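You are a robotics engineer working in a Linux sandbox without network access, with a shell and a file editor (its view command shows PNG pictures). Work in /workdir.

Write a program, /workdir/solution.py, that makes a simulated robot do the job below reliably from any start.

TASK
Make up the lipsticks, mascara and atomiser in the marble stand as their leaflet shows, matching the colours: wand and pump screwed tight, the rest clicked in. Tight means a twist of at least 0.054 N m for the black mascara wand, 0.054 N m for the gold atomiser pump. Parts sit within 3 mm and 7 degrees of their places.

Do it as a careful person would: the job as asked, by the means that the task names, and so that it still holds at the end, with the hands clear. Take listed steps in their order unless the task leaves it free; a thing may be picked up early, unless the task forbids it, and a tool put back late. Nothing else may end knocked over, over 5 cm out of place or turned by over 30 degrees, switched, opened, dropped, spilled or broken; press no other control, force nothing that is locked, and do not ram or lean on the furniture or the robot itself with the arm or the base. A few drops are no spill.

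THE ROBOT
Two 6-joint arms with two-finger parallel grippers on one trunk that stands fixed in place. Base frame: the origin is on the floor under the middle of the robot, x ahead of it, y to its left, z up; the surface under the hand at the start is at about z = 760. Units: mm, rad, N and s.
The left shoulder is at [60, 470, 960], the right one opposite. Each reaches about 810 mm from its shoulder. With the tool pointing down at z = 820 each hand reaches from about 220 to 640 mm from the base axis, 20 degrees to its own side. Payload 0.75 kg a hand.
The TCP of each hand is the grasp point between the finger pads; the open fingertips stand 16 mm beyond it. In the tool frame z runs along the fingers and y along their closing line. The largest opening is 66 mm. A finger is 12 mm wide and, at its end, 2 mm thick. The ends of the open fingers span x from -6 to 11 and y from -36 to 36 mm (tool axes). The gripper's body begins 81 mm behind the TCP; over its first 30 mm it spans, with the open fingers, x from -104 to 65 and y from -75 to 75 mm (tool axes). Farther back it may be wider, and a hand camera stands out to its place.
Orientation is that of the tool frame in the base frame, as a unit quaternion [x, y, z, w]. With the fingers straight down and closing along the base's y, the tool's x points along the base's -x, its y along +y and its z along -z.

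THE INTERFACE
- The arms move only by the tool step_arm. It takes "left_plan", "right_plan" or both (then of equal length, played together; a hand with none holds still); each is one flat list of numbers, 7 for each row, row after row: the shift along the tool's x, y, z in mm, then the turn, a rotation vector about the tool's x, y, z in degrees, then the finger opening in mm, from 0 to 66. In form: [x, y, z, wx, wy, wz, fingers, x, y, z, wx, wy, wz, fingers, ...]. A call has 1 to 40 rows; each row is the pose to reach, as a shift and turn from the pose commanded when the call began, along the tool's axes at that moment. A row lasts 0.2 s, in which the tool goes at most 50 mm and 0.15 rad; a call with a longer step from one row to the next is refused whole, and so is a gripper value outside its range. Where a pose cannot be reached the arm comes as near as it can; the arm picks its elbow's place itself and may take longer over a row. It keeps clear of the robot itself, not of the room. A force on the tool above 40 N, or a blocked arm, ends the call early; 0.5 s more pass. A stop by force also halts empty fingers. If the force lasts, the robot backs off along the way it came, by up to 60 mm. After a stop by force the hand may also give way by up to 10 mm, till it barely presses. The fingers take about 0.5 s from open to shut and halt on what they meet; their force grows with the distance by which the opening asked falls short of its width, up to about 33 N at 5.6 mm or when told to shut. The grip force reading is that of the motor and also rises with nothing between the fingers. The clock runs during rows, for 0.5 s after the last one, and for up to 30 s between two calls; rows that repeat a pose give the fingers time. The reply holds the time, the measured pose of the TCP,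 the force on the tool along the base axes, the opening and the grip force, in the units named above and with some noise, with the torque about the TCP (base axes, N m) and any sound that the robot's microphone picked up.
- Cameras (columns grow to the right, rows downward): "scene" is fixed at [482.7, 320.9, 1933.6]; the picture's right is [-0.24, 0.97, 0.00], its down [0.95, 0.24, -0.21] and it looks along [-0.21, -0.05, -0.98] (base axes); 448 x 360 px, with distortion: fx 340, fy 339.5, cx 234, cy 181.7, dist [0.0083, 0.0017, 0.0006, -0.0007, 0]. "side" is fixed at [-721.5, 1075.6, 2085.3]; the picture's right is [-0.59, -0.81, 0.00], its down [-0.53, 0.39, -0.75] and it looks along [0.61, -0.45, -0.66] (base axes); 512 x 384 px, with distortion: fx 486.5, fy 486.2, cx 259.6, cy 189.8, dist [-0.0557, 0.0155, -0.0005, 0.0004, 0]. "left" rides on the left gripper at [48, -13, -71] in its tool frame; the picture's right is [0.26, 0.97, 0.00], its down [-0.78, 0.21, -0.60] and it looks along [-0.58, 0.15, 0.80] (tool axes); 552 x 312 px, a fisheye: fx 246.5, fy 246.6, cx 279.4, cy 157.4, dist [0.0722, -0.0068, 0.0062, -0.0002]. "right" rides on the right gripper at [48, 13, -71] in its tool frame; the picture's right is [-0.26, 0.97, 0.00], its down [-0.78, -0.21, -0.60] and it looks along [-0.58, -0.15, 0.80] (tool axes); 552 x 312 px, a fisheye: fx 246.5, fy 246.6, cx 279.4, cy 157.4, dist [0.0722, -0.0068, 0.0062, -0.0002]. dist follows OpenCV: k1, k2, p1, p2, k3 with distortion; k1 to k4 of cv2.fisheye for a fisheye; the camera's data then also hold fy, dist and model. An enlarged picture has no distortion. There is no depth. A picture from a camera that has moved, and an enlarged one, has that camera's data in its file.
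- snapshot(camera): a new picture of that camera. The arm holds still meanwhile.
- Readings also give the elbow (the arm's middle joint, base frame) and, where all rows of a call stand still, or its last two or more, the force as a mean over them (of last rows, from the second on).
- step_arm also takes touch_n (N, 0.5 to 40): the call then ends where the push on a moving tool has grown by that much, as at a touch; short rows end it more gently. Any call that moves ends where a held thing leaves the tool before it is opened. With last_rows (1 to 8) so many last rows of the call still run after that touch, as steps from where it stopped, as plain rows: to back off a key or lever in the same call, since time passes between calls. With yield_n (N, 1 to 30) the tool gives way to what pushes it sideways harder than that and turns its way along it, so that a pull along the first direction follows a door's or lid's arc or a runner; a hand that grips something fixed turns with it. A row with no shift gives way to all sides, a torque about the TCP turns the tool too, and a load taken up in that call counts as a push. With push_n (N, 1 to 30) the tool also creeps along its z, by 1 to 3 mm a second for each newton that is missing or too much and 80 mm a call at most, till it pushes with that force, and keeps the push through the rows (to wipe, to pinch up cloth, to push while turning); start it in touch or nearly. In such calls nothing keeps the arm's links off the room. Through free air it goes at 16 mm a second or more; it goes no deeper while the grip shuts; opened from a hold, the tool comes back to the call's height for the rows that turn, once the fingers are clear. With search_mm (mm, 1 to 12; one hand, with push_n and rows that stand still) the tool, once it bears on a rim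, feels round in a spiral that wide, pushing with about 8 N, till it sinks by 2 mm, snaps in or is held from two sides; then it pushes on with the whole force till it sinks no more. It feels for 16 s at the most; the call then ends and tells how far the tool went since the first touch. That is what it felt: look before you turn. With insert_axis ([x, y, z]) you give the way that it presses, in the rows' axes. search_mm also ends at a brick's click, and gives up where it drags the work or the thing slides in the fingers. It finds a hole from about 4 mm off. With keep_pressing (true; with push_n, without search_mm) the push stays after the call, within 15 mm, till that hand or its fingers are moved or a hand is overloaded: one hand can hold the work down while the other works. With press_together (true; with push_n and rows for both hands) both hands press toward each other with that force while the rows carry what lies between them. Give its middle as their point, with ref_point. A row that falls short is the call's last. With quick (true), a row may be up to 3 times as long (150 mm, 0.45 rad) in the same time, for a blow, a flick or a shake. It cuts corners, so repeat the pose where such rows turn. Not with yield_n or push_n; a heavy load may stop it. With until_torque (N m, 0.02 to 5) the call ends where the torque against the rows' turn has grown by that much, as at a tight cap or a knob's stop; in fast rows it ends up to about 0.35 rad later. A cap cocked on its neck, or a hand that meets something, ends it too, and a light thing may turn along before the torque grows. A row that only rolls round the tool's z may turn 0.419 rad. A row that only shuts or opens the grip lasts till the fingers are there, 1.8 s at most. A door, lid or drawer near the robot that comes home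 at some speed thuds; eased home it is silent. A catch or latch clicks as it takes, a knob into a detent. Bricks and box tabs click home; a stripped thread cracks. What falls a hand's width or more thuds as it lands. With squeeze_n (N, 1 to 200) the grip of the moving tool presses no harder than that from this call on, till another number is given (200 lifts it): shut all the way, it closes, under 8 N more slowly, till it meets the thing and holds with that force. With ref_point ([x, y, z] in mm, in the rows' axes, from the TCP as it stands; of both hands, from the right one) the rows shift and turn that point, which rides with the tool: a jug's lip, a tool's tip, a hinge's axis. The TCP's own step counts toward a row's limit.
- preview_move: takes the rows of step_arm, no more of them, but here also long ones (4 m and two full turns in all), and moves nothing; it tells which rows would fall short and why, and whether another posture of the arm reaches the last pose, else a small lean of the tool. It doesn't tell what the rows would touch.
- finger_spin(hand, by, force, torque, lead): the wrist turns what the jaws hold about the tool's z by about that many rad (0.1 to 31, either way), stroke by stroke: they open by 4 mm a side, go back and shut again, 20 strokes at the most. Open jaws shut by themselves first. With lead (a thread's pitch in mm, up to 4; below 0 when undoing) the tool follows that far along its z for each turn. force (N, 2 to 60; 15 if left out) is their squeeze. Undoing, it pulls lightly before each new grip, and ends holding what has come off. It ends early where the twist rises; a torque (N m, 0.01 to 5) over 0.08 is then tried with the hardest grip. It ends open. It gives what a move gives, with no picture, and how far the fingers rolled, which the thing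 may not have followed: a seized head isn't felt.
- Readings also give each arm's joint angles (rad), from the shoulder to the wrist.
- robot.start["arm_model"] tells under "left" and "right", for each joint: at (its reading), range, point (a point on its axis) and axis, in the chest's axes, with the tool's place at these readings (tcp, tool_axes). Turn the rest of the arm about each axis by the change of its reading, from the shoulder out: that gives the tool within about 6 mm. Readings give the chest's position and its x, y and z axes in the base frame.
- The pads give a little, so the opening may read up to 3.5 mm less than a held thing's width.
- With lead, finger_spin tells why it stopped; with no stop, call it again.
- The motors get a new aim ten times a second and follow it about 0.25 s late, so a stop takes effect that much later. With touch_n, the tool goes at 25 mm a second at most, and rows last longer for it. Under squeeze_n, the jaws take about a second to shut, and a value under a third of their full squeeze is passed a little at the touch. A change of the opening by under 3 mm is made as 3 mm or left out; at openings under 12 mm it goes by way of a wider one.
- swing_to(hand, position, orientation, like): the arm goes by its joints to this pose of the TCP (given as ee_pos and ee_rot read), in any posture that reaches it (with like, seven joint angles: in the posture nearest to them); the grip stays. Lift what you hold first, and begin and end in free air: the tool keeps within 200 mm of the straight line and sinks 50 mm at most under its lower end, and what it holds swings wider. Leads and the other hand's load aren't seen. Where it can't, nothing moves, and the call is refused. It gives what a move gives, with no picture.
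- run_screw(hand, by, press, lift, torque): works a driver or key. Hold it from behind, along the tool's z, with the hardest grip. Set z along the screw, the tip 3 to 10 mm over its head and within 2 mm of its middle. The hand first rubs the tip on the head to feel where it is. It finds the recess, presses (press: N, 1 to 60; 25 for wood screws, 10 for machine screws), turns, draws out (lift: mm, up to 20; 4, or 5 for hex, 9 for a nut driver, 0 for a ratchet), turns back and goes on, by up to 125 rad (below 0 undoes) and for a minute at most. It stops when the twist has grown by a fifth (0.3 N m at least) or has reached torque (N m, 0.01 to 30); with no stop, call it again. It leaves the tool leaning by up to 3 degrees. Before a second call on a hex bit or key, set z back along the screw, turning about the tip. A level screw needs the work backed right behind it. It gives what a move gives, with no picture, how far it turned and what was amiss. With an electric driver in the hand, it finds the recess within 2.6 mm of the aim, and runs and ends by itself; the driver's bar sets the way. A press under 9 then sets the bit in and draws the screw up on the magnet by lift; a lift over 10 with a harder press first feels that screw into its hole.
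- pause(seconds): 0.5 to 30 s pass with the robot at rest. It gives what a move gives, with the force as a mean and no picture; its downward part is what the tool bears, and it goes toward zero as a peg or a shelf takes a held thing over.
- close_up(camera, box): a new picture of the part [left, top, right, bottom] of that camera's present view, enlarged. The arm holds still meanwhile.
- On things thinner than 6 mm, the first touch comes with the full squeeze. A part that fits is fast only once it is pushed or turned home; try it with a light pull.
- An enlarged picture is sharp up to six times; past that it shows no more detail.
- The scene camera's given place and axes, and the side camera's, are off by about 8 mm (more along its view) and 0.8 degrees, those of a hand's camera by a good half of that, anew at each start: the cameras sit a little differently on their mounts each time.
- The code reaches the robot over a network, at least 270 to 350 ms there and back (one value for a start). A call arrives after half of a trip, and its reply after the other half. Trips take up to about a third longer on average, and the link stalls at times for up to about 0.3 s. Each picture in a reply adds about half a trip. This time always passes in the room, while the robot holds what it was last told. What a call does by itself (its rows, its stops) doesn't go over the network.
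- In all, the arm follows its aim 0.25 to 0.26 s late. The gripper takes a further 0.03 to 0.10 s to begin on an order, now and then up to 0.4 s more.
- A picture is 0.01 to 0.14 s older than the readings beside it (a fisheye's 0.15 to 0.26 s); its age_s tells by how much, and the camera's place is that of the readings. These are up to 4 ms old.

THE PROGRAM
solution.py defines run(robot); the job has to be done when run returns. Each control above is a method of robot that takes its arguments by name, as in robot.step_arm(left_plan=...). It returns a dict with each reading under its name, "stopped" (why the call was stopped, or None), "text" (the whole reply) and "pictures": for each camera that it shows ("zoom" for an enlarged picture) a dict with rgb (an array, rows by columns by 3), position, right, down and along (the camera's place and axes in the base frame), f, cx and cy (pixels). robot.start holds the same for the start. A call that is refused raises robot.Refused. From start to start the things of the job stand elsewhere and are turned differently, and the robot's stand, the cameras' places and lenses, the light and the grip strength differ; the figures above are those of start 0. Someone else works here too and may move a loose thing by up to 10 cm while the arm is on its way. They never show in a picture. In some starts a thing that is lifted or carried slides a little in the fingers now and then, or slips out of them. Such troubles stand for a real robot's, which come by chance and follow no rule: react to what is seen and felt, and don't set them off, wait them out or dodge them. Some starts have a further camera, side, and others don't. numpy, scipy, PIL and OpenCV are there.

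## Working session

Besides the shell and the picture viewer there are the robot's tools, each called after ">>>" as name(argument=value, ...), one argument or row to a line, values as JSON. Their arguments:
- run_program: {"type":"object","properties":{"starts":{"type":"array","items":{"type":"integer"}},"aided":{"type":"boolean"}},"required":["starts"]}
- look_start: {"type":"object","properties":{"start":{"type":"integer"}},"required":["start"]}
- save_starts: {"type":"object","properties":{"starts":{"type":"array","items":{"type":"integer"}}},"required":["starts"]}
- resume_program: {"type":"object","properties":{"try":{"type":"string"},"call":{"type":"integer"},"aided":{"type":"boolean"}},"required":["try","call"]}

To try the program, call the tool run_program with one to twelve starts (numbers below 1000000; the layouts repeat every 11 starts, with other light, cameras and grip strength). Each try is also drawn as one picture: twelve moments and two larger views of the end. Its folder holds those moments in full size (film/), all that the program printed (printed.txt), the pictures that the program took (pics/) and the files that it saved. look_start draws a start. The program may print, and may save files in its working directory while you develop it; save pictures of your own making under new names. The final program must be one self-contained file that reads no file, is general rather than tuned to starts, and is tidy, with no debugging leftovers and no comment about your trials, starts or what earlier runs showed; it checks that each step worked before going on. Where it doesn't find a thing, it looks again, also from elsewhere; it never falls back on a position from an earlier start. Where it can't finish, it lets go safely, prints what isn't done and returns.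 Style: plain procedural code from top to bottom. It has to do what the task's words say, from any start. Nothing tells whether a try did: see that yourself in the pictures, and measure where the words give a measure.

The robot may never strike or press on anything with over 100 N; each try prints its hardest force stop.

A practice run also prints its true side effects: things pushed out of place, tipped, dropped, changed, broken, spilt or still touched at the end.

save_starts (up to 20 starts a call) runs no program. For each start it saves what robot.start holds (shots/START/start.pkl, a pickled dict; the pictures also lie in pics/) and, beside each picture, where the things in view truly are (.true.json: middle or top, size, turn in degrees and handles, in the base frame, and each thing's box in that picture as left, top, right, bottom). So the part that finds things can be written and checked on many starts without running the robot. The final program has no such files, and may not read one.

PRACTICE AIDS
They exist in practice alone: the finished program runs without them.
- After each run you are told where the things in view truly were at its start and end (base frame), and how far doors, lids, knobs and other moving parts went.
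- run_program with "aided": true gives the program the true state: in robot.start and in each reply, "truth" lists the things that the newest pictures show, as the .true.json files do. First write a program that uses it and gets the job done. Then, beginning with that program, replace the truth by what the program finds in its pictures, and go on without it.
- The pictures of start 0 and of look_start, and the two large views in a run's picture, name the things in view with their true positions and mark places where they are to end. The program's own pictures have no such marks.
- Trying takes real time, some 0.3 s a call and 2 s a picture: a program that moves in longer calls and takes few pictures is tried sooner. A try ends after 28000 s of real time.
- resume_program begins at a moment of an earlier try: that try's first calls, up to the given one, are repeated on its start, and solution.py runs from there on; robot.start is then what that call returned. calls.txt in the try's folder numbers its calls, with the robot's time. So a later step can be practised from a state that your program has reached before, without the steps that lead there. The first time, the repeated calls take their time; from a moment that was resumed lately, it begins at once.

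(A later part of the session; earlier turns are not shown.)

```bash
cd /workdir/src; cat 10_head.py 20_geometry.py 30_shapes.py
```

```text
"""Makes up the lipsticks, the mascara and the atomiser in the marble stand.

The right hand reaches the refill block and the left hand the stand, so each part is passed from one to the other.
Everything is measured by fitting the outlines of the known shapes to the hand cameras' pictures; one Kalman filter
holds the places of all things together with the errors of the arms' joint readings. Units: mm, rad, N.
"""
from types import SimpleNamespace

import cv2
import numpy as np
from scipy.spatial import ConvexHull
from scipy.spatial.transform import Rotation

# ---------------------------------------------------------------- the things

TABLE_X, TABLE_Z = 240.0, 760.0  # the table's front edge and its top
HANDS = ('left', 'right')


def tier(half, bottom, top, colour, corner=None, half_y=None, at=(0, 0)):
    """An upright prism: round, or a rectangle with rounded corners."""
    return SimpleNamespace(half=np.array([half, half_y or half], float), bottom=bottom, top=top, colour=colour,
                           round=corner is None, corner=half if corner is None else corner, at=np.array(at, float))


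def lipstick(colour):
    return {f'{colour} case': [tier(12, 0, 12, colour, corner=0.2), tier(12, 12, 38, colour, corner=3)],
            f'{colour} refill': [tier(7.9, 0, 42, 'gold'), tier(6.0, 42, 60, colour)],
            f'{colour} cover': [tier(11.3, 0, 42.8, colour)]}


SHAPES = {
    'block': [tier(112, 0, 13, 'wood', corner=6, half_y=85), tier(50, 13, 68, 'wood', corner=0.5, half_y=16, at=(58, 56))],
    'stand': [tier(120, 0, 34, 'marble', corner=8, half_y=32)],
    **lipstick('red'), **lipstick('purple'),
    'barrel': [tier(9.85, 0, 60, 'black', corner=1.5)],
    'neck': [tier(5.5, 0, 8, 'cream'), tier(7.4, 8, 20, 'cream')],
    'wand': [tier(2.2, 0, 17, 'black'), tier(1.5, 17, 48, 'black'), tier(10.3, 48, 89.4, 'black')],
    'flask': [tier(14, 0, 52, 'teal', corner=1.5), tier(7.17, 52, 62, 'teal')],
    'pump': [tier(2.0, 0, 44, 'cream'), tier(10.4, 44, 58, 'gold'), tier(6.37, 58, 73, 'cream')],
    'teal cover': [tier(10.3, 0, 22, 'teal')],
}
BORES = {'red case': (8.3, 38), 'purple case': (8.3, 38), 'barrel': (5.65, 60), 'neck': (4.7, 20), 'flask': (5.3, 62),
         'red cover': (9.1, 0), 'purple cover': (9.1, 0), 'teal cover': (7.5, 0)}  # the radius and height of each mouth
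FIXTURES = ('block', 'stand')
POCKETS = {'red cover': (-87, -60, 5), 'purple refill': (-29, -60, 5), 'red case': (29, -60, 5), 'neck': (87, -60, 5),
           'purple cover': (-87, -2, 5), 'red refill': (-29, -2, 5), 'teal cover': (29, -2, 5), 'flask': (87, -2, 5),
           'purple case': (-87, 56, 5), 'barrel': (-29, 56, 5), 'wand': (29, 56, 20), 'pump': (87, 56, 24)}
SOCKETS = {'red': (-90, 12.4), 'purple': (-30, 12.4), 'black': (30, 10.4), 'teal': (90, 14.4)}  # place, half width
DOT_Y, DOT_RADIUS = -23, 4.9

# ---------------------------------------------------------------- the robot

MOUNTS = {'left': ((48, -12.6, -71.45), (-0.54396, -0.41853, 1.2637)),  # the cameras in their tool frames
          'right': ((48, 12.6, -71.45), (-0.44845, -0.58215, 1.75987))}
PICTURE_SIZE = (552, 312)
JOINTS = [0, 1, 3, 4, 5, 6]  # the third reading belongs to no joint
FRICTION = np.array([.0035, .0125, .0055, .0012, .0012, .004])  # about how far each joint trails its command
STIFFNESS = np.array([43, 265, 227, 78, 37, 10.4]) * 1000  # N mm for each rad by which the command leads
SAG = np.array([0, .021, .005, 0, .002, 0])
OFFSET_SPREAD = np.array([.015, .02, .025, .03, .04, .03])  # the joints' true angles less their readings
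PLAY_SPREAD = np.array([.0008, .001, .001, .003, .003, .003])  # the part of that which changes with each move
ELBOW_BENT, ELBOW_LEAST = 0.65, 0.45  # a straight arm moves roughly: the bend that is planned for, and the least allowed
TIP_Z = 15.0
PAD = np.array([2.5, 0, TIP_Z - 6])  # the point between the pads that is put on a part's axis
WIDEST = 66.0
PLINTH_X, PLINTH_Z = 200.0, 838.0  # the front and the top of what the robot stands on

# The filter keeps six error terms for each of these.
SLOTS = {name: slice(6 * i, 6 * i + 6) for i, name in enumerate([*HANDS, 'left play', 'right play', *SHAPES])}
TERMS = 6 * len(SLOTS)

world = SimpleNamespace()


class Trouble(Exception):
    """A step that could not be done."""


# ---------------------------------------------------------------- geometry

def rigid(shift=(0, 0, 0), turn=(0, 0, 0)):
    pose = np.eye(4)
    pose[:3, :3] = cv2.Rodrigues(np.array(turn, float))[0]
    pose[:3, 3] = shift
    return pose


def upright(place, yaw=0.0):
    return rigid(place, (0, 0, yaw))


def inverse(pose):
    result = np.eye(4)
    result[:3, :3] = pose[:3, :3].T
    result[:3, 3] = -pose[:3, :3].T @ pose[:3, 3]
    return result


def carry(pose, points):
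    return np.asarray(points, float) @ pose[:3, :3].T + pose[:3, 3]


def turn_of(matrix):
    return Rotation.from_matrix(matrix[:3, :3]).as_rotvec()


def yaw_of(pose):
    return np.arctan2(pose[1, 0] - pose[0, 1], pose[0, 0] + pose[1, 1])


def lean_of(pose):
    return np.arccos(np.clip(pose[2, 2], -1, 1))


def difference(goal, pose):
    """The shift and the turn, in base axes, that lead from pose to goal."""
    return np.r_[goal[:3, 3] - pose[:3, 3], turn_of(goal[:3, :3] @ pose[:3, :3].T)]


def raised(pose, height):
    return rigid((0, 0, height)) @ pose


def direction(heading):
    return np.array([np.cos(heading), np.sin(heading), 0])


def pointing(place, yaw=0.0, tilt=0.0):
    """A tool pose with the fingers down, leaning by tilt toward the direction yaw, the camera behind them."""
    return upright(place, yaw) @ rigid(turn=(0, np.pi - tilt, 0))


def forward(hand, angles):
    """The tool's pose at these joint angles, and each joint's twist about the base's origin."""
    arm = world.arms[hand]
    chain, twists = np.eye(4), np.zeros((6, 6))
    for j in range(6):
        axis, point = chain[:3, :3] @ arm.axes[j], carry(chain, arm.points[j])
        twists[:, j] = np.r_[np.cross(point, axis), axis]
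        link = rigid(turn=arm.axes[j] * (angles[j] - arm.zero[j]))
        link[:3, 3] = arm.points[j] - link[:3, :3] @ arm.points[j]
        chain = chain @ link
    return chain @ arm.tool, twists


def about(point, twists):
    """The same twists, giving the motion of this point."""
    return np.vstack([twists[:3] + np.cross(twists[3:].T, point).T, twists[3:]])


def solve_joints(hand, goal, angles):
    """The joint angles near the given ones that bring the tool nearest to goal, and by how much they miss it."""
    angles, weights = np.array(angles), np.array([1, 1, 1, 200, 200, 200])
    for _ in range(40):
        pose, twists = forward(hand, angles)
        error, rows = difference(goal, pose) * weights, about(pose[:3, 3], twists) * weights[:, None]
        step = np.linalg.solve(rows.T @ rows + 4 * np.eye(6), rows.T @ error)
        angles += step * min(1, 0.3 / (np.abs(step).max() + 1e-12))
        if np.abs(step).max() < 1e-5:
            break
    return angles, np.linalg.norm(error)


# ---------------------------------------------------------------- what is believed to be where

def true_angles(hand):
    arm = world.arms[hand]
    return arm.angles + arm.offsets + arm.play


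def frame(name):
    """The pose of a hand or a thing, and the twist that each of the filter's terms gives it."""
    twists = np.zeros((6, TERMS))
    if name == 'table':
        return rigid((0, 0, TABLE_Z)), twists
    if name in HANDS:
        pose, joint_twists = forward(name, true_angles(name))
        twists[:, SLOTS[name]] = twists[:, SLOTS[name + ' play']] = joint_twists
        return pose, twists
    holder, local = world.places[name]
    pose, twists = frame(holder)
    pose = pose @ local
    axes = pose[:3, :3]
    twists[:, SLOTS[name]] = np.block([[axes, np.cross(pose[:3, 3], axes.T).T], [np.zeros((3, 3)), axes]])
    return pose, twists


def pose_of(name):
    return frame(name)[0]


def length_of(name):
    return SHAPES[name][-1].top


def girth_of(name):
    return max(prism.half[0] for prism in SHAPES[name])


def middle_of(name):
    return carry(pose_of(name), (0, 0, length_of(name) / 2))


def ends_of(name, pose):
    return carry(pose, [(0, 0, 0), (0, 0, length_of(name))])


def heights_of(name):
    """The heights of a thing's lowest and highest point."""
    pose = pose_of(name)
    return np.sort(ends_of(name, pose)[:, 2]) + np.array([-1, 1]) * girth_of(name) * np.sin(lean_of(pose))


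def doubt(name, spread, pivot=0.0):
    """Allows that a pose has changed by about spread, turning about the height pivot on its axis."""
    lever = np.eye(6)
    lever[0, 4], lever[1, 3] = -pivot, pivot
    world.cov[SLOTS[name], SLOTS[name]] += lever @ np.diag(np.square(spread)) @ lever.T


def loosen(name, shift, turn):
    """Allows that a thing, standing or lying, has slid and turned on the table by about so much."""
    east, north, up = pose_of(name)[:3, :3]
    modes = np.array([[*east * shift, 0, 0, 0], [*north * shift, 0, 0, 0],
                      [*np.cross((0, 0, length_of(name) / 2), up) * turn, *up * turn]])
    world.cov[SLOTS[name], SLOTS[name]] += modes.T @ modes


def put(name, holder, local, spread, pivot=0.0):
    world.places[name] = (holder, local)
    world.cov[SLOTS[name], :] = world.cov[:, SLOTS[name]] = 0
    doubt(name, spread, pivot)


def holder_of(name):
    return world.places[name][0]


def correct(terms):
    for hand, arm in world.arms.items():
        arm.offsets = arm.offsets + terms[SLOTS[hand]]
        arm.play = arm.play + terms[SLOTS[hand + ' play']]
    for name, (holder, local) in world.places.items():
        world.places[name] = (holder, local @ rigid(*terms[SLOTS[name]].reshape(2, 3)))


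def remember():
    joints = {hand: (arm.angles, arm.offsets, arm.play, arm.gap) for hand, arm in world.arms.items()}
    return dict(world.places), world.cov.copy(), joints


def recall(belief):
    world.places, world.cov = dict(belief[0]), belief[1].copy()
    for hand, arm in world.arms.items():
        arm.angles, arm.offsets, arm.play, arm.gap = belief[2][hand]


def best_of(tries):
    return max(tries, key=lambda tried: tried[0])


def group(name):
    """A thing and all that it holds."""
    return [name] + [part for child, (holder, _) in world.places.items() if holder == name for part in group(child)]


# ---------------------------------------------------------------- outlines and solids
# An outline is an array with a row for each point: its place, then the direction of the edge there.

def line(start, end, count):
    start, end = np.array(start, float), np.array(end, float)
    along = (np.arange(count)[:, None] + 0.5) / count
    return np.hstack([start + (end - start) * along, np.tile((end - start) / np.linalg.norm(end - start), (count, 1))])


def circle(centre, radius, z):
    angles = np.linspace(0, 2 * np.pi, max(16, int(3 * radius)), endpoint=False)
    cos, sin = np.cos(angles), np.sin(angles)
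    return np.column_stack([centre[0] + radius * cos, centre[1] + radius * sin, z + 0 * cos, -sin, cos, 0 * cos])


def rectangle(centre, half, z, corner):
    sides = []
    for along, across in ((0, 1), (1, 0)):
        run, out = np.eye(3)[along] * (half[along] - corner - 0.5), np.eye(3)[across] * half[across]
        count = int(2 * np.sqrt(half[along]))
        sides += [line(np.r_[centre, z] + side - run, np.r_[centre, z] + side + run, count + count // 2)
                  for side in (out, -out)]
    return np.vstack(sides)


def silhouette(prism, eye):
    angles = (np.arange(4)[:, None] + np.linspace(0, 1, 13)) * np.pi / 2
    corners = np.array([[1, 1], [-1, 1], [-1, -1], [1, -1]])[:, None] * (prism.half - prism.corner)
    around = (corners + prism.corner * np.stack([np.cos(angles), np.sin(angles)], -1)).reshape(-1, 2) + prism.at
    ahead, rays = prism.at - eye[:2], around - eye[:2]
    bearing = np.arctan2(ahead[0] * rays[:, 1] - ahead[1] * rays[:, 0], rays @ ahead)
    count = int(np.clip((prism.top - prism.bottom) / 2.5, 3, 14))
    return np.vstack([line((*around[i], prism.bottom + 1), (*around[i], prism.top - 1), count)
                      for i in (bearing.argmin(), bearing.argmax())])


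def outline(name, eye):
    """The edges of a thing in its own frame, for an eye at that place."""
    pieces = []
    for prism in SHAPES[name]:
        ends = [prism.top] if name in ('block', 'stand') else [prism.bottom, prism.top]
        pieces += [circle(prism.at, prism.half[0], z) if prism.round else rectangle(prism.at, prism.half, z, prism.corner)
                   for z in ends]
        if prism.bottom > 0 or name not in ('block', 'stand'):
            pieces.append(silhouette(prism, eye))
    top = length_of(name)
    if name in BORES:
        pieces.append(circle((0, 0), *BORES[name]))
    if name == 'stand':
        for x, half in SOCKETS.values():
            pieces += [rectangle((x, 0), (half, half), top, 1), circle((x, DOT_Y), DOT_RADIUS, top)]
    return np.vstack(pieces)


def planes(prism):
    """The half spaces that bound a prism, a little inside its faces."""
    angles = np.arange(16) * np.pi / 8
    normals = np.column_stack([np.cos(angles), np.sin(angles)])
    reach = np.abs(normals) @ (prism.half - prism.corner) + 0.98 * prism.corner + normals @ prism.at - 0.25
    return np.vstack([np.column_stack([normals, np.zeros(16), -reach]),
                      [0, 0, 1, 0.25 - prism.top], [0, 0, -1, 0.25 + prism.bottom]])


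def gripper_pieces(gap):
    """The gripper as frustums along its z: (x from, x to, y from, y to, z) at each end. The fingers come first."""
    finger = [((-1.2, 9, 0, 2.1, TIP_Z), (-18, 18, 4.5, 21.5, -30)), ((-18, 18, 4.5, 21.5, -30), (-28, 28, 4, 25, -38)),
              ((-28, 28, 4, 25, -38), (-28, 28, 5, 25, -80))]
    pieces = [[(x0, x1, side * (gap / 2 + y0), side * (gap / 2 + y1), z) for x0, x1, y0, y1, z in piece]
              for piece in finger for side in (1, -1)]
    boxes = [(-30, 30, -75, 75, -70, -105), (-45, 20, -40, 40, -105, -200), (-125, -45, -22, 22, -90, -150),
             (36, 65, -28, 28, -58, -86)]
    return pieces + [[(*box[:4], box[4]), (*box[:4], box[5])] for box in boxes]


def finger_solids(gap):
    solids = []
    for piece in gripper_pieces(gap)[:6]:
        corners = [(x, y, z) for x0, x1, y0, y1, z in piece for x in (x0, x1) for y in (y0, y1)]
        solids.append(np.unique(ConvexHull(corners).equations.round(6), axis=0) - [0, 0, 0, 1.2])
    return solids


def finger_outline(gap):
    """The edges of the two fingers that the hand's own camera sees sharply."""
    y = gap / 2 - 0.06
    return np.vstack([line(np.multiply(start, (1, side, 1)), np.multiply(end, (1, side, 1)), count)
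                      for side in (1, -1) for start, end, count in (
                          ((7.59, y, 15.04), (-0.2, y, 15.04), 10),
                          ((-1.72, y + 0.15, 13.54), (-15.73, y + 4.03, -24.96), 20),
                          ((8.8, y + 2.62, 13.84), (15.0, y + 15.96, -16.96), 20))])


def hidden(eye, points, solids):
    """Which of the points lie behind or in one of the convex solids."""
    result = np.zeros(len(points), bool)
    for solid in solids:
        start, slope = solid[:, :3] @ eye + solid[:, 3], (points - eye) @ solid[:, :3].T
        crossing = -start / np.where(np.abs(slope) < 1e-9, 1e-9, slope)
        result |= np.where(slope <= -1e-9, crossing, 0).max(1) < np.where(slope > -1e-9, crossing, 1).min(1).clip(None, 1)
    return result


def distance_to(name, points):
    """How far the points, given in the base frame, lie outside a thing."""
    local = carry(inverse(pose_of(name)), points)
    distances = []
    for prism in SHAPES[name]:
        beyond = np.abs(local[:, :2] - prism.at) - (prism.half - prism.corner)
        aside = np.linalg.norm(beyond.clip(0), axis=1) - prism.corner
        distances.append(np.maximum(aside, np.maximum(local[:, 2] - prism.top, prism.bottom - local[:, 2])))
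    return np.min(distances, axis=0)


def room_about(name, pose):
    """How far the axis of a part in this pose is from the block and the stand."""
    return min(distance_to(fixture, np.linspace(*ends_of(name, pose), 5)).min() for fixture in FIXTURES)


def ground_under(places):
    """For each place, the height of what is under it: the table, the block or the stand."""
    low = np.column_stack([np.asarray(places)[:, :2], np.full(len(places), TABLE_Z + 5)])
    return TABLE_Z + np.max([SHAPES[name][0].top * (distance_to(name, low) <= 0) for name in FIXTURES], axis=0)


def clearance(tool, gap, ignore):
    """The room that the gripper has at this pose. The body's counts half, as its shape is known less well."""
    steps = np.linspace(0, 1, 7)
    pieces = []
    for near, far in np.array(gripper_pieces(gap), float):
        slices = near + (far - near) * steps[:, None]
        pieces.append([(x0 + (x1 - x0) * a, y0 + (y1 - y0) * b, z)
                       for x0, x1, y0, y1, z in slices for a in steps for b in np.linspace(0, 1, 2 + int(abs(y1 - y0) / 10))])
    points = carry(tool, np.vstack(pieces))
    furniture = [points[:, 2] - TABLE_Z, np.maximum(points[:, 0] - PLINTH_X, points[:, 2] - PLINTH_Z)]
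    room = np.min(furniture + [distance_to(name, points) for name in world.places if name not in ignore], axis=0)
    room[sum(map(len, pieces[:2])):] /= 2
    return room.min()
```

```bash
cd /workdir/src; cat 40_vision.py
```

```text
# ---------------------------------------------------------------- fitting outlines to a picture

def project(view, points):
    """The pixels of points given in the camera's frame."""
    x, y, z = np.moveaxis(points, -1, 0)
    if view.get('model') == 'fisheye':
        radius = np.hypot(x, y) + 1e-9
        angle = np.arctan2(radius, z)
        scale = angle * np.polyval([*view['dist'][3::-1], 1], angle ** 2) / radius
    else:
        scale = 1 / np.maximum(z, 1e-3)
    return np.stack([view['cx'] + view['f'] * x * scale, view['cy'] + view.get('fy', view['f']) * y * scale], -1)


def in_picture(view, pixels, margin=3):
    height, width = view['rgb'].shape[:2]
    return np.all((pixels > margin) & (pixels < np.array([width, height]) - 1 - margin), axis=-1)


def sample(image, pixels):
    pixels = pixels.astype(np.float32)
    return cv2.remap(image, pixels[..., 0], pixels[..., 1], cv2.INTER_LINEAR, borderMode=cv2.BORDER_REPLICATE)


def camera_of(hand):
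    return pose_of(hand) @ world.arms[hand].mount


def edge_pixels(view, points, directions):
    """For edge points in the camera's frame: their pixels, the edges' normals there, and the pixels' derivatives."""
    pixels = project(view, points)
    slopes = np.stack([(project(view, points + 0.01 * step) - pixels) / 0.01 for step in np.eye(3)], -1)
    tangents = np.einsum('nij,nj->ni', slopes, directions)
    normals = tangents[:, ::-1] * [1, -1] / (np.linalg.norm(tangents, axis=1, keepdims=True) + 1e-12)
    return pixels, normals, slopes


def blocked(view, points):
    """Which of the points, given in the base frame, are hidden from the camera by a thing or a finger."""
    eye = camera_of(view['hand'])[:3, 3]
    solids = {name: [planes(prism) for prism in SHAPES[name]] for name in world.places}
    solids.update({hand: finger_solids(arm.gap) for hand, arm in world.arms.items()})
    result = np.zeros(len(points), bool)
    for name, pieces in solids.items():
        local = inverse(pose_of(name))
        result |= hidden(carry(local, eye), carry(local, points), pieces)
    return result


def expected_edges(view, names):
    """The edge points of these things that the view should show, and how they move with the filter's terms."""
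    tool, tool_twists = frame(view['hand'])
    camera = tool @ world.arms[view['hand']].mount
    frames = [frame(name) for name in names]
    outlines = [outline(name, carry(inverse(pose), camera[:3, 3])) for name, (pose, _) in zip(names, frames)]
    owners = np.repeat(np.arange(len(names)), [len(edges) for edges in outlines])
    points = np.vstack([carry(pose, edges[:, :3]) for edges, (pose, _) in zip(outlines, frames)])
    directions = np.vstack([edges[:, 3:] @ pose[:3, :3].T for edges, (pose, _) in zip(outlines, frames)])
    pixels, normals, slopes = edge_pixels(view, carry(inverse(camera), points), directions @ camera[:3, :3])
    seen = in_picture(view, pixels)
    seen[seen] = ~blocked(view, points[seen])
    slopes = slopes[seen] @ camera[:3, :3].T
    by_twist = np.concatenate([slopes, np.cross(points[seen, None], slopes)], axis=2)
    moves = by_twist @ np.array([twists - tool_twists for _, twists in frames])[owners[seen]]
    return SimpleNamespace(pixels=pixels[seen], normals=normals[seen], moves=moves, owners=owners[seen])


def find_edges(view, pixels, normals, reach):
    """How far along each normal the nearest strong edge lies, and how strong it is."""
    steps = np.arange(-reach - 1, reach + 1.01, 0.5)
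    along = normals[:, ::-1] * [1, -1]
    profile = sum(sample(view['smooth'], (pixels + k * along)[:, None] + steps[:, None] * normals[:, None])
                  for k in (-1, 0, 1)) / 3
    slope = np.linalg.norm(profile[:, 2:] - profile[:, :-2], axis=2)
    peaks = slope[:, 1:-1] * (slope[:, 1:-1] >= slope[:, :-2]) * (slope[:, 1:-1] > slope[:, 2:])
    best = (peaks * np.exp(-0.7 * (steps[2:-2] / reach) ** 2)).argmax(1)
    before, peak, after = (slope[np.arange(len(best)), best + k] for k in range(3))
    refined = 0.25 * (before - after) / np.minimum(before - 2 * peak + after, -1e-6)
    return steps[best + 2] + refined.clip(-0.5, 0.5), np.where(peaks.max(1) > 0, peak, 0)


def grain_of(view):
    """At each pixel, the doubled direction of the edge there, as long as the edge is clear, up to 1."""
    dx, dy = (cv2.Sobel(cv2.GaussianBlur(view['smooth'], (0, 0), 0.8), -1, *order) / 8 for order in ((1, 0), (0, 1)))
    return np.dstack([(dx * dx - dy * dy).sum(2), 2 * (dx * dy).sum(2)]) / ((dx * dx + dy * dy).sum(2) + 15)[..., None]


def doubled(normals):
    return np.column_stack([normals[:, 0] ** 2 - normals[:, 1] ** 2, 2 * normals[:, 0] * normals[:, 1]])


def agreement(grain, pixels, normals, weights=None):
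    """For each set of pixels, how well the picture's edges there have these normals."""
    return np.average(np.einsum('tnk,nk->tn', sample(grain, pixels), doubled(normals)), axis=1, weights=weights)


def balance(normals):
    """Weights that let the edges along an outline and those across it count alike, so that mere stripes score nothing."""
    ways = doubled(normals)
    along = ways @ np.linalg.eigh(ways.T @ ways)[1][:, -1] > 0
    return 1 / np.where(along, along.sum(), (~along).sum())


def search_edges(view, names, spread):
    """The filter's terms that lay the outlines best on the picture's edges, moving them by about spread pixels."""
    edges = expected_edges(view, names)
    if len(edges.pixels) < 10:
        return np.zeros(TERMS)
    keep = slice(None, None, 1 + len(edges.pixels) // 300)
    pixels, normals, moves = edges.pixels[keep], edges.normals[keep], edges.moves[keep]
    root = np.linalg.cholesky(world.cov)
    effects = moves.reshape(-1, TERMS) @ root
    variances, modes = np.linalg.eigh(effects.T @ effects / len(pixels))
    modes = root @ modes[:, -8:] * np.minimum(1, spread * view['zoom'] / np.sqrt(variances[-8:].clip(1e-12)))
    moves = (moves @ modes).astype(np.float32)
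    grain, random, best = grain_of(view), np.random.default_rng(0), np.zeros((1, 8))
    for scatter, blur, count in ((1.2, 2.0, 4000), (0.5, 1.5, 1500), (0.3, 1.0, 1500), (0.15, 1.0, 1500), (0.08, 0.5, 1500)):
        trials = np.vstack([best, best[random.integers(len(best), size=count)] + random.normal(0, scatter, (count, 8))])
        places = pixels + (moves @ trials.T.astype(np.float32)).transpose(2, 0, 1)
        scores = agreement(cv2.GaussianBlur(grain, (0, 0), blur * view['zoom']), places, normals) - 0.002 * (trials ** 2).sum(1)
        best = trials[np.argsort(-scores)[:30]]
    return modes @ best[0]


def fit(view, names, spread=0):
    """Corrects the belief by the view. Gives, for each thing, the share of its outline that lies on an edge."""
    total = search_edges(view, names, spread) if spread else np.zeros(TERMS)
    correct(total)
    prior = np.linalg.inv(world.cov)
    for reach in np.array([4, 3, 2, 1.5, 1.5]) * view['zoom']:
        edges = expected_edges(view, names)
        if len(edges.pixels) < 10:
            return dict.fromkeys([*names, 'all'], 0.0)
        offsets, strengths = find_edges(view, edges.pixels, edges.normals, reach)
        rows = np.einsum('ni,nik->nk', edges.normals, edges.moves)
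        step = np.zeros(TERMS)
        for power in (1, 1, 2, 2):
            misfits = offsets - rows @ step
            weights = np.clip(strengths / 6, 0, 1) ** 2 / (1 + (misfits / (0.3 * reach)) ** 2) ** power / view['zoom'] ** 2
            information = prior + (rows.T * weights) @ rows
            step = np.linalg.solve(information, (rows.T * weights) @ offsets - prior @ total)
        correct(step)
        total = total + step
    world.cov = np.linalg.inv(information)
    world.cov = (world.cov + world.cov.T) / 2
    good = (np.abs(offsets - rows @ step) < 0.6 * view['zoom']) & (strengths > 2.5)
    shares = {name: good[edges.owners == i].sum() / max(12, np.sum(edges.owners == i)) for i, name in enumerate(names)}
    return {**shares, 'all': good.sum() / max(30, len(good))}


def as_view(picture, hand):
    smooth = cv2.GaussianBlur(picture['rgb'].astype(np.float32), (0, 0), 0.7)
    return {**picture, 'hand': hand, 'smooth': smooth, 'zoom': max(1.0, np.sqrt(picture['f'] / 250))}


def calibrate_mount(hand, views):
    """Finds how the camera sits on its hand from views of the empty fingers, each given with their gap."""
    nominal = inverse(rigid(*MOUNTS[hand]))
    across = np.arange(-9, 9.1)
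    shifts = np.stack(np.meshgrid(across, across, np.arange(-14, 14.1, 2)), -1).reshape(-1, 3)
    scores = 0
    for view, gap in views:
        edges = finger_outline(gap)
        points = carry(nominal, edges[:, :3])
        pixels, normals, _ = edge_pixels(view, points, edges[:, 3:] @ nominal[:3, :3].T)
        outward = pixels - np.repeat(pixels.reshape(2, -1, 2).mean(1), len(pixels) // 2, axis=0)
        normals *= np.sign((outward * normals).sum(1))[:, None]
        light, places = np.log(view['smooth'].max(2) + 15), project(view, points + shifts[:, None])
        scores += np.clip(sample(light, places + 2 * normals) - sample(light, places - 2 * normals), -0.5, 0.6).mean(1)
    error, prior = np.r_[shifts[scores.argmax()], 0, 0, 0], 1 / np.square([3, 3, 5, .005, .005, .005])
    for reach in (4, 3, 2, 2, 2):
        to_camera = rigid(error[:3], error[3:]) @ nominal
        information, pull = np.diag(prior), -prior * error
        for view, gap in views:
            edges = finger_outline(gap)
            points = carry(to_camera, edges[:, :3])
            pixels, normals, slopes = edge_pixels(view, points, edges[:, 3:] @ to_camera[:3, :3].T)
            offsets, strengths = find_edges(view, pixels, normals, reach)
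            weights = (np.clip(strengths / 10, 0, 1) / (1 + (offsets / (0.4 * reach)) ** 2)) ** 2
            rows = np.einsum('ni,nik->nk', normals, slopes)
            rows = np.hstack([rows, np.cross(points, rows)])
            information += (rows.T * weights) @ rows
            pull += (rows.T * weights) @ offsets
        error += np.linalg.solve(information, pull)
    world.arms[hand].mount = inverse(rigid(error[:3], error[3:]) @ nominal)


# ---------------------------------------------------------------- finding things by their colours

def colour_masks(view):
    """Where the view shows each colour, judged against the white table."""
    image = view['smooth']
    dimmest = image.min(2)
    low, high = np.percentile(dimmest[dimmest > 0.3 * np.percentile(dimmest, 97)], [40, 90])
    white = np.median(image[(dimmest >= low) & (dimmest <= high)], axis=0)
    hue, saturation, value = cv2.split(cv2.cvtColor(image / white.astype(np.float32), cv2.COLOR_RGB2HSV))

    def near(middle, width):
        return np.abs((hue - middle + 180) % 360 - 180) < width

    return {'white': (saturation < .08) & (value > .55),
            'cream': (saturation < .16) & (value > .55),
            'marble': near(20, 28) & (saturation >= .08) & (saturation < .33) & (value > .5),
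            'wood': near(26, 14) & (saturation >= .33) & (value > .12),
            'black': (value < .33) & (saturation * value < .06),
            'gold': near(40, 12) & (saturation > .45) & (value > .3),
            'red': near(356, 14) & (saturation > .45) & (value > .2),
            'purple': near(283, 30) & (saturation > .25) & (saturation * value > .08),
            'teal': near(178, 22) & (saturation > .3) & (saturation * value > .1)}


def colour_probes(name):
    """Points in the frame of the block or the stand, with the colour expected there and a weight."""
    base = SHAPES[name][0]
    rim = [rectangle((0, 0), base.half + margin, base.top, 0)[::2, :3] for margin in (-6, 10)]
    probes = [(point, base.colour, 1.0) for point in rim[0]] + [(point, base.colour, -1.0) for point in rim[1]]
    if name == 'stand':
        for colour, (x, _) in SOCKETS.items():
            probes += [((x, DOT_Y, base.top), colour, 4.0), ((x, 0, base.top), 'white', -2.0)]
    for part in group(name)[1:]:
        prism = SHAPES[part][-1]
        inside = carry(inverse(pose_of(name)) @ pose_of(part), (0, 0, prism.top - 8))
        probes.append((inside, prism.colour, 4.0))
    return probes


def colour_search(view, probes, yaws, count):
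    """The places and turns on the table at which the probes meet their colours best."""
    cell, margin = 4.0, 40
    camera = camera_of(view['hand'])
    grid = np.stack(np.meshgrid(np.arange(60, 900, cell), np.arange(-540, 620, cell), indexing='ij'), -1)
    masks, layers = colour_masks(view), {}
    for point, colour, _ in probes:
        key = (colour, round(point[2] / 4) * 4)
        if key not in layers:
            pixels = project(view, carry(inverse(camera), np.dstack([grid, np.full(grid.shape[:2], TABLE_Z + key[1])])))
            layer = sample(masks[colour].astype(np.float32), pixels) * in_picture(view, pixels)
            layers[key] = cv2.GaussianBlur(layer.astype(np.float32), (0, 0), 0.8)
    rows, columns = np.subtract(grid.shape[:2], 2 * margin)
    scores = np.zeros((len(yaws), rows, columns), np.float32)
    for score, yaw in zip(scores, yaws):
        turned = carry(upright((0, 0, 0), yaw), [point for point, _, _ in probes])
        for (i, j), (point, colour, weight) in zip(np.round(turned[:, :2] / cell).astype(int) + margin, probes):
            score += weight * layers[colour, round(point[2] / 4) * 4][i:i + rows, j:j + columns]
    found = []
    for _ in range(count):
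        k, i, j = np.unravel_index(scores.argmax(), scores.shape)
        found.append(upright((*grid[i + margin, j + margin], 0), yaws[k]))
        scores[np.cos(yaws - yaws[k]) > np.cos(0.3), max(0, i - 4):i + 5, max(0, j - 4):j + 5] = -np.inf
    return found


def evidence(view, names, share):
    """By how many points a fitted outline lies on edges more often than it would by chance."""
    return (share - 0.4) * len(expected_edges(view, names).pixels)


def find_fixture(view, name):
    """Looks for the block or the stand anywhere in the view. Tells whether it was found."""
    before, tries = remember(), []

    def try_at(local):
        put(name, 'table', local, (30, 30, 0.5, .001, .001, 0.2))
        share = fit(view, group(name), spread=4)['all']
        tries.append((share, len(tries), evidence(view, group(name), share), remember()))
        recall(before)

    for local in colour_search(view, colour_probes(name), np.radians(np.arange(0, 360, 4)), 4):
        try_at(local)
    best = max(tries)[-1][0][name][1]
    for along in (-60, 60):  # the rows repeat, so a fit may be one place off
        try_at(best @ rigid((along, 0, 0)))
    found = [tried for tried in tries if tried[2] > 15]
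    if found:
        recall(max(found)[-1])
    return bool(found)


def search_table(view, name, stances, centres, step):
    """The poses, best first and with scores, at which a part fits the view, resting within 19 mm of these places."""
    camera, across = camera_of(view['hand']), np.arange(-19, 20, step)
    to_camera, eye = inverse(camera), camera[:3, 3]
    shifts = np.stack(np.meshgrid(across, across, [0]), -1).reshape(-1, 3)
    grain, masks = cv2.GaussianBlur(grain_of(view), (0, 0), 0.8 * view['zoom']), colour_masks(view)
    prisms = [prism for prism in SHAPES[name] if prism.colour != 'cream' and prism.half[0] > 4] or SHAPES[name]
    colours = {prism.colour: cv2.GaussianBlur(masks[prism.colour].astype(np.float32), (0, 0), 1) for prism in prisms}
    found = []
    cells = [np.r_[centre[:2], ground] for centre in centres for ground in np.unique(ground_under(centre + shifts))]
    for centre in cells:
        places = centre + shifts + (0, 0, 8)
        free = in_picture(view, project(view, carry(to_camera, places)), 8) & (places[:, 0] > TABLE_X)
        free &= (ground_under(places) == centre[2]) & (np.min([distance_to(other, places) for other in FIXTURES], axis=0) > 6)
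        free &= ~blocked(view, places)
        for stance in stances if free.any() else []:
            pose = rigid(centre) @ stance
            tint = np.mean([sample(colours[prism.colour], project(view, carry(to_camera, carry(
                pose, np.linspace((0, 0, prism.bottom + 2), (0, 0, prism.top - 2), 5)) + shifts[free, None]))).mean(1)
                for prism in prisms], axis=0)
            tried = shifts[free][tint > 0.25]
            if len(tried):
                local_eye = carry(inverse(pose), eye)
                edges = outline(name, local_eye)
                edges = edges[~hidden(local_eye, edges[:, :3], [planes(prism) for prism in SHAPES[name]])]
                points = carry(pose, edges[:, :3])
                normals = edge_pixels(view, carry(to_camera, points), edges[:, 3:] @ (to_camera @ pose)[:3, :3].T)[1]
                scores = agreement(grain, project(view, carry(to_camera, points + tried[:, None])), normals, balance(normals))
                scores += 0.3 * tint[tint > 0.25]
                found.append((scores.max(), rigid(tried[scores.argmax()]) @ pose))
    return sorted(found, key=lambda candidate: -candidate[0])
```

```bash
cd /workdir/src; cat 50_motion.py; cat 70_job.py
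```

```text
# ---------------------------------------------------------------- moving

def set_up(robot):
    start = robot.start
    chest = np.eye(4)
    chest[:3, :3], chest[:3, 3] = np.transpose(start['chest axes']), start['chest position']
    world.robot, world.arms, world.places, world.cov = robot, {}, {}, np.zeros((TERMS, TERMS))
    world.heard, world.fast = [], set()
    for hand in HANDS:
        model = start['arm_model'][hand]
        axes = np.array(model['axis'])[JOINTS] @ chest[:3, :3].T
        world.arms[hand] = SimpleNamespace(
            axes=axes / np.linalg.norm(axes, axis=1, keepdims=True), points=carry(chest, np.array(model['point'])[JOINTS]),
            zero=np.array(model['at'])[JOINTS], limits=np.array(model['range'])[JOINTS],
            tool=chest @ rigid(model['tcp'], turn_of(np.transpose(model['tool_axes']))), mount=rigid(*MOUNTS[hand]),
            angles=np.array(start[f'{hand}_joint angles'])[JOINTS], offsets=np.zeros(6), play=np.zeros(6),
            lead=np.zeros(6), friction=FRICTION, gap=start[f'{hand}_finger_gap'], opening=WIDEST,
            lens={key: start['pictures'][hand][key] for key in ('model', 'dist', 'f', 'fy', 'cx', 'cy')})
        doubt(hand, OFFSET_SPREAD)
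        doubt(hand + ' play', PLAY_SPREAD)
    for name in ('block', 'stand'):
        put(name, 'table', upright((0, 0, -2000)), np.ones(6))  # out of the way until it is found
    for name, pocket in POCKETS.items():
        put(name, 'block', upright(pocket), (0.3, 0.3, 0.2, .005, .005, .01))


def read_angles(hand, reply):
    """The joints' readings, refined by the reading of the tool's pose, which is finer."""
    angles, weights = np.array(reply[f'{hand}_joint angles'])[JOINTS], 1 / np.array([.1, .1, .1, .001, .001, .001])
    pose, twists = forward(hand, angles)
    read = rigid(reply[f'{hand}_ee_pos'], Rotation.from_quat(reply[f'{hand}_ee_rot']).as_rotvec())
    rows = about(pose[:3, 3], twists) * weights[:, None]
    return angles + np.linalg.solve(rows.T @ rows + np.eye(6) / .0007 ** 2, rows.T @ (difference(read, pose) * weights))


def take_reading(reply):
    """Notes the arms' readings. What is known of a joint's error fades as the joint moves."""
    world.heard += [word for line in reply['text'].splitlines() if line.startswith('heard:')
                    for word in line.replace(',', ' ').split()[1:]]
    for hand, arm in world.arms.items():
        angles = read_angles(hand, reply)
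        moved = np.abs(angles - arm.angles)
        kept = np.exp(-moved / 0.03)
        slot = SLOTS[hand + ' play']
        world.cov[slot, :] *= kept[:, None]
        world.cov[:, slot] *= kept
        world.cov[slot, slot] += np.diag((1 - kept ** 2) * PLAY_SPREAD ** 2 + 0.0002 ** 2 * (moved.max() > 0.001))
        world.cov[SLOTS[hand], SLOTS[hand]] += np.eye(6) * 0.001 ** 2 * moved.max()
        arm.lead = arm.lead + arm.angles - angles
        arm.angles, arm.play, arm.gap = angles, arm.play * kept, reply[f'{hand}_finger_gap']
    return reply


def send(hand, rows, **options):
    """Plays these shifts and turns, and makes sure that nothing stopped them and nothing was lost."""
    arm = world.arms[hand]
    plan = [float(value) for row in rows for value in (*row, arm.opening)]
    reply = take_reading(world.robot.step_arm(**{f'{hand}_plan': plan}, **options))
    if reply['stopped']:
        arm.lead = np.zeros(6)
        raise Trouble(reply['stopped'])
    if len(group(hand)) > 1 and arm.gap < 5:
        raise Trouble(f'the {group(hand)[1]} has slipped out')
    return reply


def bearing(hand, place):
    x, y = place[:2] - world.arms[hand].points[1, :2]
    return np.arctan2(y, x)


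def joints_for(hand, goal, near=None, bent=ELBOW_BENT):
    """The joint angles for a tool pose, with the wrist bent the usual way, or None where it is out of easy reach."""
    angles, miss = solve_joints(hand, goal, true_angles(hand) if near is None else near)
    if angles[4] < 0:
        angles[3:] = angles[3] + np.pi, -angles[4], angles[5] + np.pi
    angles[[3, 5]] = (angles[[3, 5]] + np.pi) % (2 * np.pi) - np.pi
    low, high = world.arms[hand].limits.T
    within = np.all(angles > low + 0.15) and np.all(angles < high - 0.15)
    return angles if miss < 0.5 and within and angles[2] > bent else None


def reach_for(hand, goal, near=None, bent=ELBOW_LEAST):
    """The joint angles for a tool pose. At the end of its reach the arm leans the tool outward about the pads."""
    pivot = carry(goal, PAD)
    axis = direction(bearing(hand, pivot) - np.pi / 2)
    for lean in np.radians(range(16)):
        angles = joints_for(hand, rigid(pivot, axis * lean) @ rigid(-pivot) @ goal, near, bent)
        if angles is not None:
            return angles
    raise Trouble(f'the {hand} hand cannot reach {goal[:3, 3].round()}')


def run_path(hand, path, strains=None, touching=False):
    """Sends the arm through these true joint angles.

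    Each joint's command leads it by what friction holds it back, and by its strain: the joints are springs, so that
    makes the tool press. In free air a joint that has gone some way is taken to trail by just its friction, and how far
    it overshoots on turning back tells by how much that friction was misjudged.
    """
    arm = world.arms[hand]
    start, readings, first_lead = true_angles(hand), arm.angles, arm.lead.clip(-arm.friction, arm.friction)
    origin = inverse(forward(hand, readings - SAG + arm.lead)[0])
    aim, lead, run, rows = start.copy(), first_lead, np.zeros(6), [np.zeros(6)]
    for angles, strain in zip(path, strains or [0] * len(path)):
        way = np.where(np.abs(angles - aim) > 0.002, angles - aim, 0)
        aim, run = aim + way, np.where(way * run < 0, way, run + way)
        lead = np.where(way != 0, np.sign(way) * arm.friction, lead)
        command = readings + aim - start - SAG + lead + strain
        step = origin @ forward(hand, command)[0]
        row = np.r_[step[:3, 3], np.degrees(turn_of(step))]
        jump = row - rows[-1]
        pieces = 1 + int(max(np.linalg.norm(jump[:3]) / 48, np.linalg.norm(jump[3:]) / 8.2))
        rows += [row - jump * k / pieces for k in reversed(range(pieces))]
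    arm.lead = command + SAG - readings
    send(hand, rows[1:] + rows[-1:])
    if not touching:
        slid = np.abs(run) > 0.006
        if np.abs(aim - start).max() < 0.2:
            overshoot = (arm.angles - readings - aim + start).clip(-0.008, 0.008) * (lead - first_lead) / (2 * arm.friction)
            arm.friction = (arm.friction - 0.08 * slid * overshoot).clip(0.3 * FRICTION, 1.7 * FRICTION)
        arm.lead = np.where(slid, np.sign(lead) * arm.friction, arm.lead.clip(-arm.friction, arm.friction))


def move(hand, *goals, speed=25.0, touching=False):
    """Moves the tool along straight lines through the goals, at about speed mm a row."""
    angles, path = true_angles(hand), []
    for goal in goals:
        start, target = forward(hand, angles)[0], reach_for(hand, goal, angles)
        way = difference(forward(hand, target)[0], start)
        turn = max(np.linalg.norm(way[3:]), np.abs(target - angles).max())
        count = 1 + int(max(np.linalg.norm(way[:3]) / speed, turn / 0.075))
        for share in 0.5 - 0.5 * np.cos(np.pi * np.arange(1, count + 1) / count):
            between = angles + (target - angles) * share
            pose = forward(hand, between)[0]
            pose[:3, 3] = start[:3, 3] + way[:3] * share
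            path.append(solve_joints(hand, pose, between)[0])
        angles = target
    while path:
        turns = np.abs(np.diff([true_angles(hand), *path[:30]], axis=0)).sum(1).cumsum()
        count = max(1, np.sum(turns < 3))  # the rows of one call may not add up to half a turn
        run_path(hand, path[:count], touching=touching)
        path = path[count:]


def settle(hand, goal, point, tolerance, tries=5, swing=0.008):
    """Comes down onto the goal anew until this point of the tool is within tolerance of where it should be.

    The joints stick, so small corrections don't take; but the same approach ends alike each time.
    """
    for _ in range(tries):
        error = carry(goal, point) - carry(pose_of(hand), point)
        if np.linalg.norm(error * [1, 1, 0.4]) < tolerance:
            return
        angles = reach_for(hand, goal)
        back = reach_for(hand, raised(goal, 12), angles) - angles
        back[0] = -np.copysign(swing, world.arms[hand].lead[0])
        run_path(hand, [angles + back * share for share in (1, 1, 0.6, 0.3, 0)])


def push(hand, force, point):
    """Presses down through this point with a force that grows from nothing."""
    strain = about(point, forward(hand, true_angles(hand))[1])[2] * -force / STIFFNESS
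    shares = np.linspace(0, 1, 2 + int(force / 4))[1:]
    run_path(hand, [true_angles(hand)] * len(shares), [strain * share for share in shares], touching=True)


def relax(hand):
    """Lays each joint's command on the joint, so that the arm neither presses nor creeps."""
    arm = world.arms[hand]
    run_path(hand, [true_angles(hand)] * 2, [-arm.lead.clip(-arm.friction, arm.friction)] * 2, touching=True)


def roll(hand, by):
    """Turns the wrist alone, about the tool's z. Gives the torque against that turn, with the joint's friction."""
    count = 1 + int(abs(by) / 0.25)
    world.arms[hand].lead[5] -= by
    reply = send(hand, [(0, 0, 0, 0, 0, np.degrees(by * (k + 1) / count)) for k in range(count)])
    return -np.sign(by) * np.dot(reply[f'{hand}_ft_torque'], pose_of(hand)[:3, 2])


def grip(hand, opening, squeeze=200):
    world.arms[hand].opening = min(opening, WIDEST)
    send(hand, [np.zeros(6)], squeeze_n=squeeze)


def take_view(hand, point=None, half=100):
    """A picture from a hand's camera: the whole of it, or enlarged about a point."""
    if point is None:
        return as_view(world.robot.snapshot(camera=hand)['pictures'][hand], hand)
    pixel = project(world.arms[hand].lens, carry(inverse(camera_of(hand)), point))
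    middle = np.clip(pixel, half, np.subtract(PICTURE_SIZE, half)).round().astype(int)
    box = [*(middle - half).tolist(), *(middle + half).tolist()]
    return as_view(world.robot.close_up(camera=hand, box=box)['pictures']['zoom'], hand)


# ---------------------------------------------------------------- finding what is not where it was

NOWHERE = upright((0, 0, -2000))


def look_toward(hand, place, heading, back, height):
    """Brings an empty hand to where its camera sees a place from this side. Tells whether it could."""
    for distance in range(back, back + 240, 30):
        tool = pointing((*(place - distance * direction(heading))[:2], height), heading)
        if len(group(hand)) == 1 and tool[0, 3] > PLINTH_X and joints_for(hand, tool) is not None and (
                distance == back or len(group(other_hand(hand))) > 1):
            park(other_hand(hand))
            world.arms[hand].opening = WIDEST
            travel(hand, tool)
            return True
    return False


def views_about(place):
    """Pictures of what lies about a place, from one side after the other."""
    for swerve, back, height in ((0, 110, 945), (-0.9, 50, 915), (0.9, 50, 915), (0, -20, 915), (0.4, 150, 925)):
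        for hand in HANDS if place[1] > 0 else HANDS[::-1]:
            if look_toward(hand, place, bearing(hand, place) + swerve, back, height):
                yield take_view(hand)


def bears_out(view, name):
    """Tells whether the view shows the block or the stand about where it is believed to be."""
    before = remember()
    loosen(name, 3, .02)
    if evidence(view, group(name), fit(view, group(name), spread=10)['all'] - 0.15) > 10:
        return True
    recall(before)
    return False


def locate_fixture(name, near):
    """Looks for the block or the stand until a new view bears out where it was last found."""
    for view in views_about(near):
        if bears_out(view, name):
            return
        find_fixture(view, name)
    raise Trouble(f'the {name} is nowhere to be seen')


def suppose(name, holder, local):
    """Takes a part to rest about there, for a picture to bear out."""
    if holder == 'table':
        put(name, holder, local, (.2, .2, .2, .015, .015, .01), length_of(name) / 2)
        loosen(name, 3, .15)
    else:
        put(name, holder, local, (1, 1, 2.5, .02, .02, .03))


def weigh(view, name, guesses):
    """Fits a part to the view from each guess of where it rests. Gives the share and the belief of each."""
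    before, tries = remember(), []
    for holder, local in guesses:
        suppose(name, holder, local)
        near_fixture = room_about(name, pose_of(name)) < girth_of(name) + 6
        ways = [(fit(view, [name], spread=4)[name], remember())]
        if lean_of(local) > 0.5 and near_fixture:  # it may be propped up on an edge
            recall(before)
            put(name, holder, raised(local, 5), (4, 2, 2, .15, .2, .3), length_of(name) / 2)
            ways.append((fit(view, [name], spread=12)[name] - 0.1, remember()))
        tries.append(best_of(ways))
        recall(before)
    return tries


def table_guesses(view, name, centres, step, apart):
    """The four likeliest ways, so many mm apart, in which the view shows a part standing or lying about these places."""
    stances = [upright((0, 0, 0), yaw) @ lying(name) for yaw in np.radians(range(0, 360, 12))]
    if name not in THREADED:
        stances += [upright((0, 0, 0), yaw) for yaw in np.radians([0] if SHAPES[name][0].round else range(0, 90, 15))]
    guesses, taken = [], []
    for _, pose in search_table(view, name, stances, centres, step):
        ends = ends_of(name, pose)
        if all(np.linalg.norm(ends - other, axis=1).max() > apart for other in taken):
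            taken.append(ends)
            guesses.append(('table', raised(pose, -TABLE_Z)))
    return guesses[:4]


def spot_part(view, name, near, radius):
    """Checks in enlarged pictures what looks like a part within radius of a place, and its pocket or seat if close by."""
    homes = [('block', upright(POCKETS[name])), (SEATS[name][0], upright((SEATS[name][1], 0, rest_height(name))))]
    homes = [(holder, local) for holder, local in homes if np.linalg.norm((pose_of(holder) @ local)[:2, 3] - near[:2]) < 50]
    grid = np.stack(np.meshgrid(np.arange(TABLE_X + 20, 700, 40), np.arange(-440, 560, 40), TABLE_Z), -1).reshape(-1, 3)
    centres = grid[np.linalg.norm(grid[:, :2] - near[:2], axis=1) < radius]
    guesses = [home for home, (share, _) in zip(homes, weigh(view, name, homes)) if share > 0.3]
    tries = [(0, remember())]
    for holder, local in guesses + table_guesses(view, name, centres, 2, length_of(name) + 15):
        middle = carry(pose_of(holder) @ local, (0, 0, length_of(name) / 2))
        close = close_view(view['hand'], name, middle)
        tries += weigh(close, name, table_guesses(close, name, [middle], 1, 8) if holder == 'table'
                       else [(holder, local)])
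        print('  candidate', holder, middle, [round(t[0], 2) for t in tries[-4:]])
        if best_of(tries)[0] > 0.65:
            break
    share, belief = best_of(tries)
    recall(belief)
    return share > 0.42


def confirm_part(name):
    """Looks at a found part from two more sides, and takes it to rest in the way that suits both pictures best."""
    pose, middle, guesses, sightings = pose_of(name), middle_of(name), [world.places[name]], []
    fallen, on_table, along = lean_of(pose) > 0.5, holder_of(name) == 'table', np.arctan2(pose[1, 2], pose[0, 2])
    centres = np.linspace(*ends_of(name, pose), 1 + 2 * fallen)
    for heading in (along, along + np.pi) if fallen else (-0.9, 0.5):
        hand = next((hand for swerve in (0, 0.4, -0.4, 0.8, -0.8) for back in (110, 60) for hand in HANDS
                     if look_toward(hand, middle, heading + swerve, back, TRAVEL_Z + 20 * (not on_table))), None)
        if hand:
            put(name, 'table', NOWHERE, np.ones(6))
            fit(take_view(hand), scenery(), spread=6)
            sightings.append((close_view(hand, name, middle), remember()))
            guesses += table_guesses(sightings[-1][0], name, centres, 1, 8) if on_table else []
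    flip, tries = rigid((0, 0, length_of(name)), (np.pi, 0, 0)), []
    guesses += [(holder, local @ flip) for holder, local in guesses if lean_of(local) > 0.5]
    for close, belief in sightings:
        recall(belief)
        tries.append(weigh(close, name, guesses))
    if not tries:
        return True
    shares = np.mean([[share for share, _ in row] for row in tries], axis=0)
    recall(tries[-1][shares.argmax()][1])
    print('  confirm', holder_of(name), shares.argmax(), shares.round(2), [round(row[shares.argmax()][0], 2) for row in tries])
    return shares.max() > 0.45


def locate_part(name):
    """Looks for a part from one side after the other, and ever farther from where it was."""
    near, last = middle_of(name), world.places[name]
    for count, view in enumerate(views_about(near)):
        put(name, 'table', NOWHERE, np.ones(6))
        fit(view, scenery(), spread=8)
        if spot_part(view, name, near, 150 + 30 * count) and confirm_part(name):
            return
    suppose(name, *last)
    if last[0] == 'table':
        raise Trouble(f'the {name} is nowhere to be seen')


def regroup(name, search):
    """After a mishap: draws the hands up, and finds out anew where things are."""
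    take_reading(world.robot.pause(seconds=1))
    for hand, arm in world.arms.items():
        if holder_of(name) == hand and arm.gap < 5:
            lose(name)
        if holder_of(name) != hand:
            grip(hand, arm.gap + 16)
        travel(hand)
    for fixture in FIXTURES:
        locate_fixture(fixture, middle_of(fixture))
    if holder_of(name) == 'table' or search and holder_of(name) not in HANDS and name not in world.fast:
        locate_part(name)
        print('found', name, holder_of(name), middle_of(name), pose_of(name)[:3, 2], truth_of(name))


# ---------------------------------------------------------------- the job

LOOKOUTS = {'block': ('right', pointing((370, -95, 965)), pointing((345, -20, 930), 0.5)),
            'stand': ('left', pointing((420, 180, 950)), pointing((380, 110, 920), -0.5))}


def survey():
    """Finds how the cameras sit, where the block and the stand are, and with these how far the joints' readings err."""
    for hand, first, _ in LOOKOUTS.values():
        move(hand, first, speed=30)
    for hand in HANDS:
        views = []
        for opening in (22, 44, 66):
            grip(hand, opening)
            views.append((take_view(hand), world.arms[hand].gap))
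        calibrate_mount(hand, views)
    for fixture, (hand, _, _) in LOOKOUTS.items():
        find_fixture(take_view(hand), fixture)
    for fixture, (hand, first, second) in LOOKOUTS.items():
        park(other_hand(hand))
        travel(hand, second)
        view = take_view(hand)
        if not bears_out(view, fixture):
            find_fixture(view, fixture)
            locate_fixture(fixture, first[:3, 3] + (50, 0, 0))
        elif fixture == 'stand':
            fit(view, scenery(), spread=20)


def attempt(step, *arguments):
    """Does a step and tells whether it worked."""
    try:
        step(*arguments)
    except (Trouble, world.robot.Refused, np.linalg.LinAlgError) as trouble:
        print(f'Trouble: {trouble}')
        return False
    return True


def make_up(name):
    """Takes a part from wherever it is to its seat, going on from what is seen after each mishap."""
    mishaps = []
    for _ in range(25):
        if name in world.fast:
            return
        if not attempt(advance, name):
            mishaps.append(holder_of(name))
            mark(f'mishap {name}')
            if len(mishaps) > 7 or not any(attempt(regroup, name, len(mishaps) > 1) for _ in range(2)):
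                return
            if holder_of(name) in HANDS and mishaps[-3:].count(holder_of(name)) == 2:  # a fresh grip may help
                attempt(put_on_table, holder_of(name), name)


def free_hands(name):
    """Puts away a part that could not be fitted, and draws the hands back."""
    if holder_of(name) in HANDS:
        attempt(put_on_table, holder_of(name), name)
    for hand, arm in world.arms.items():
        if holder_of(name) == hand:
            put(name, 'table', NOWHERE, np.ones(6))
        attempt(grip, hand, arm.gap + 16)
        attempt(park, hand)


def run(robot):
    set_up(robot)
    if attempt(survey) or attempt(survey):
        mark('surveyed')
        for name, (holder, *_) in SEATS.items():
            if holder == 'stand' or holder in world.fast:
                make_up(name)
                mark(f'done {name} {name in world.fast}')
                if name not in world.fast:
                    free_hands(name)
    for hand in HANDS:
        attempt(park, hand)
    left = [name for name in SEATS if name not in world.fast]
    print('Not done: ' + ', '.join(left) if left else 'All parts are in their places.')
```

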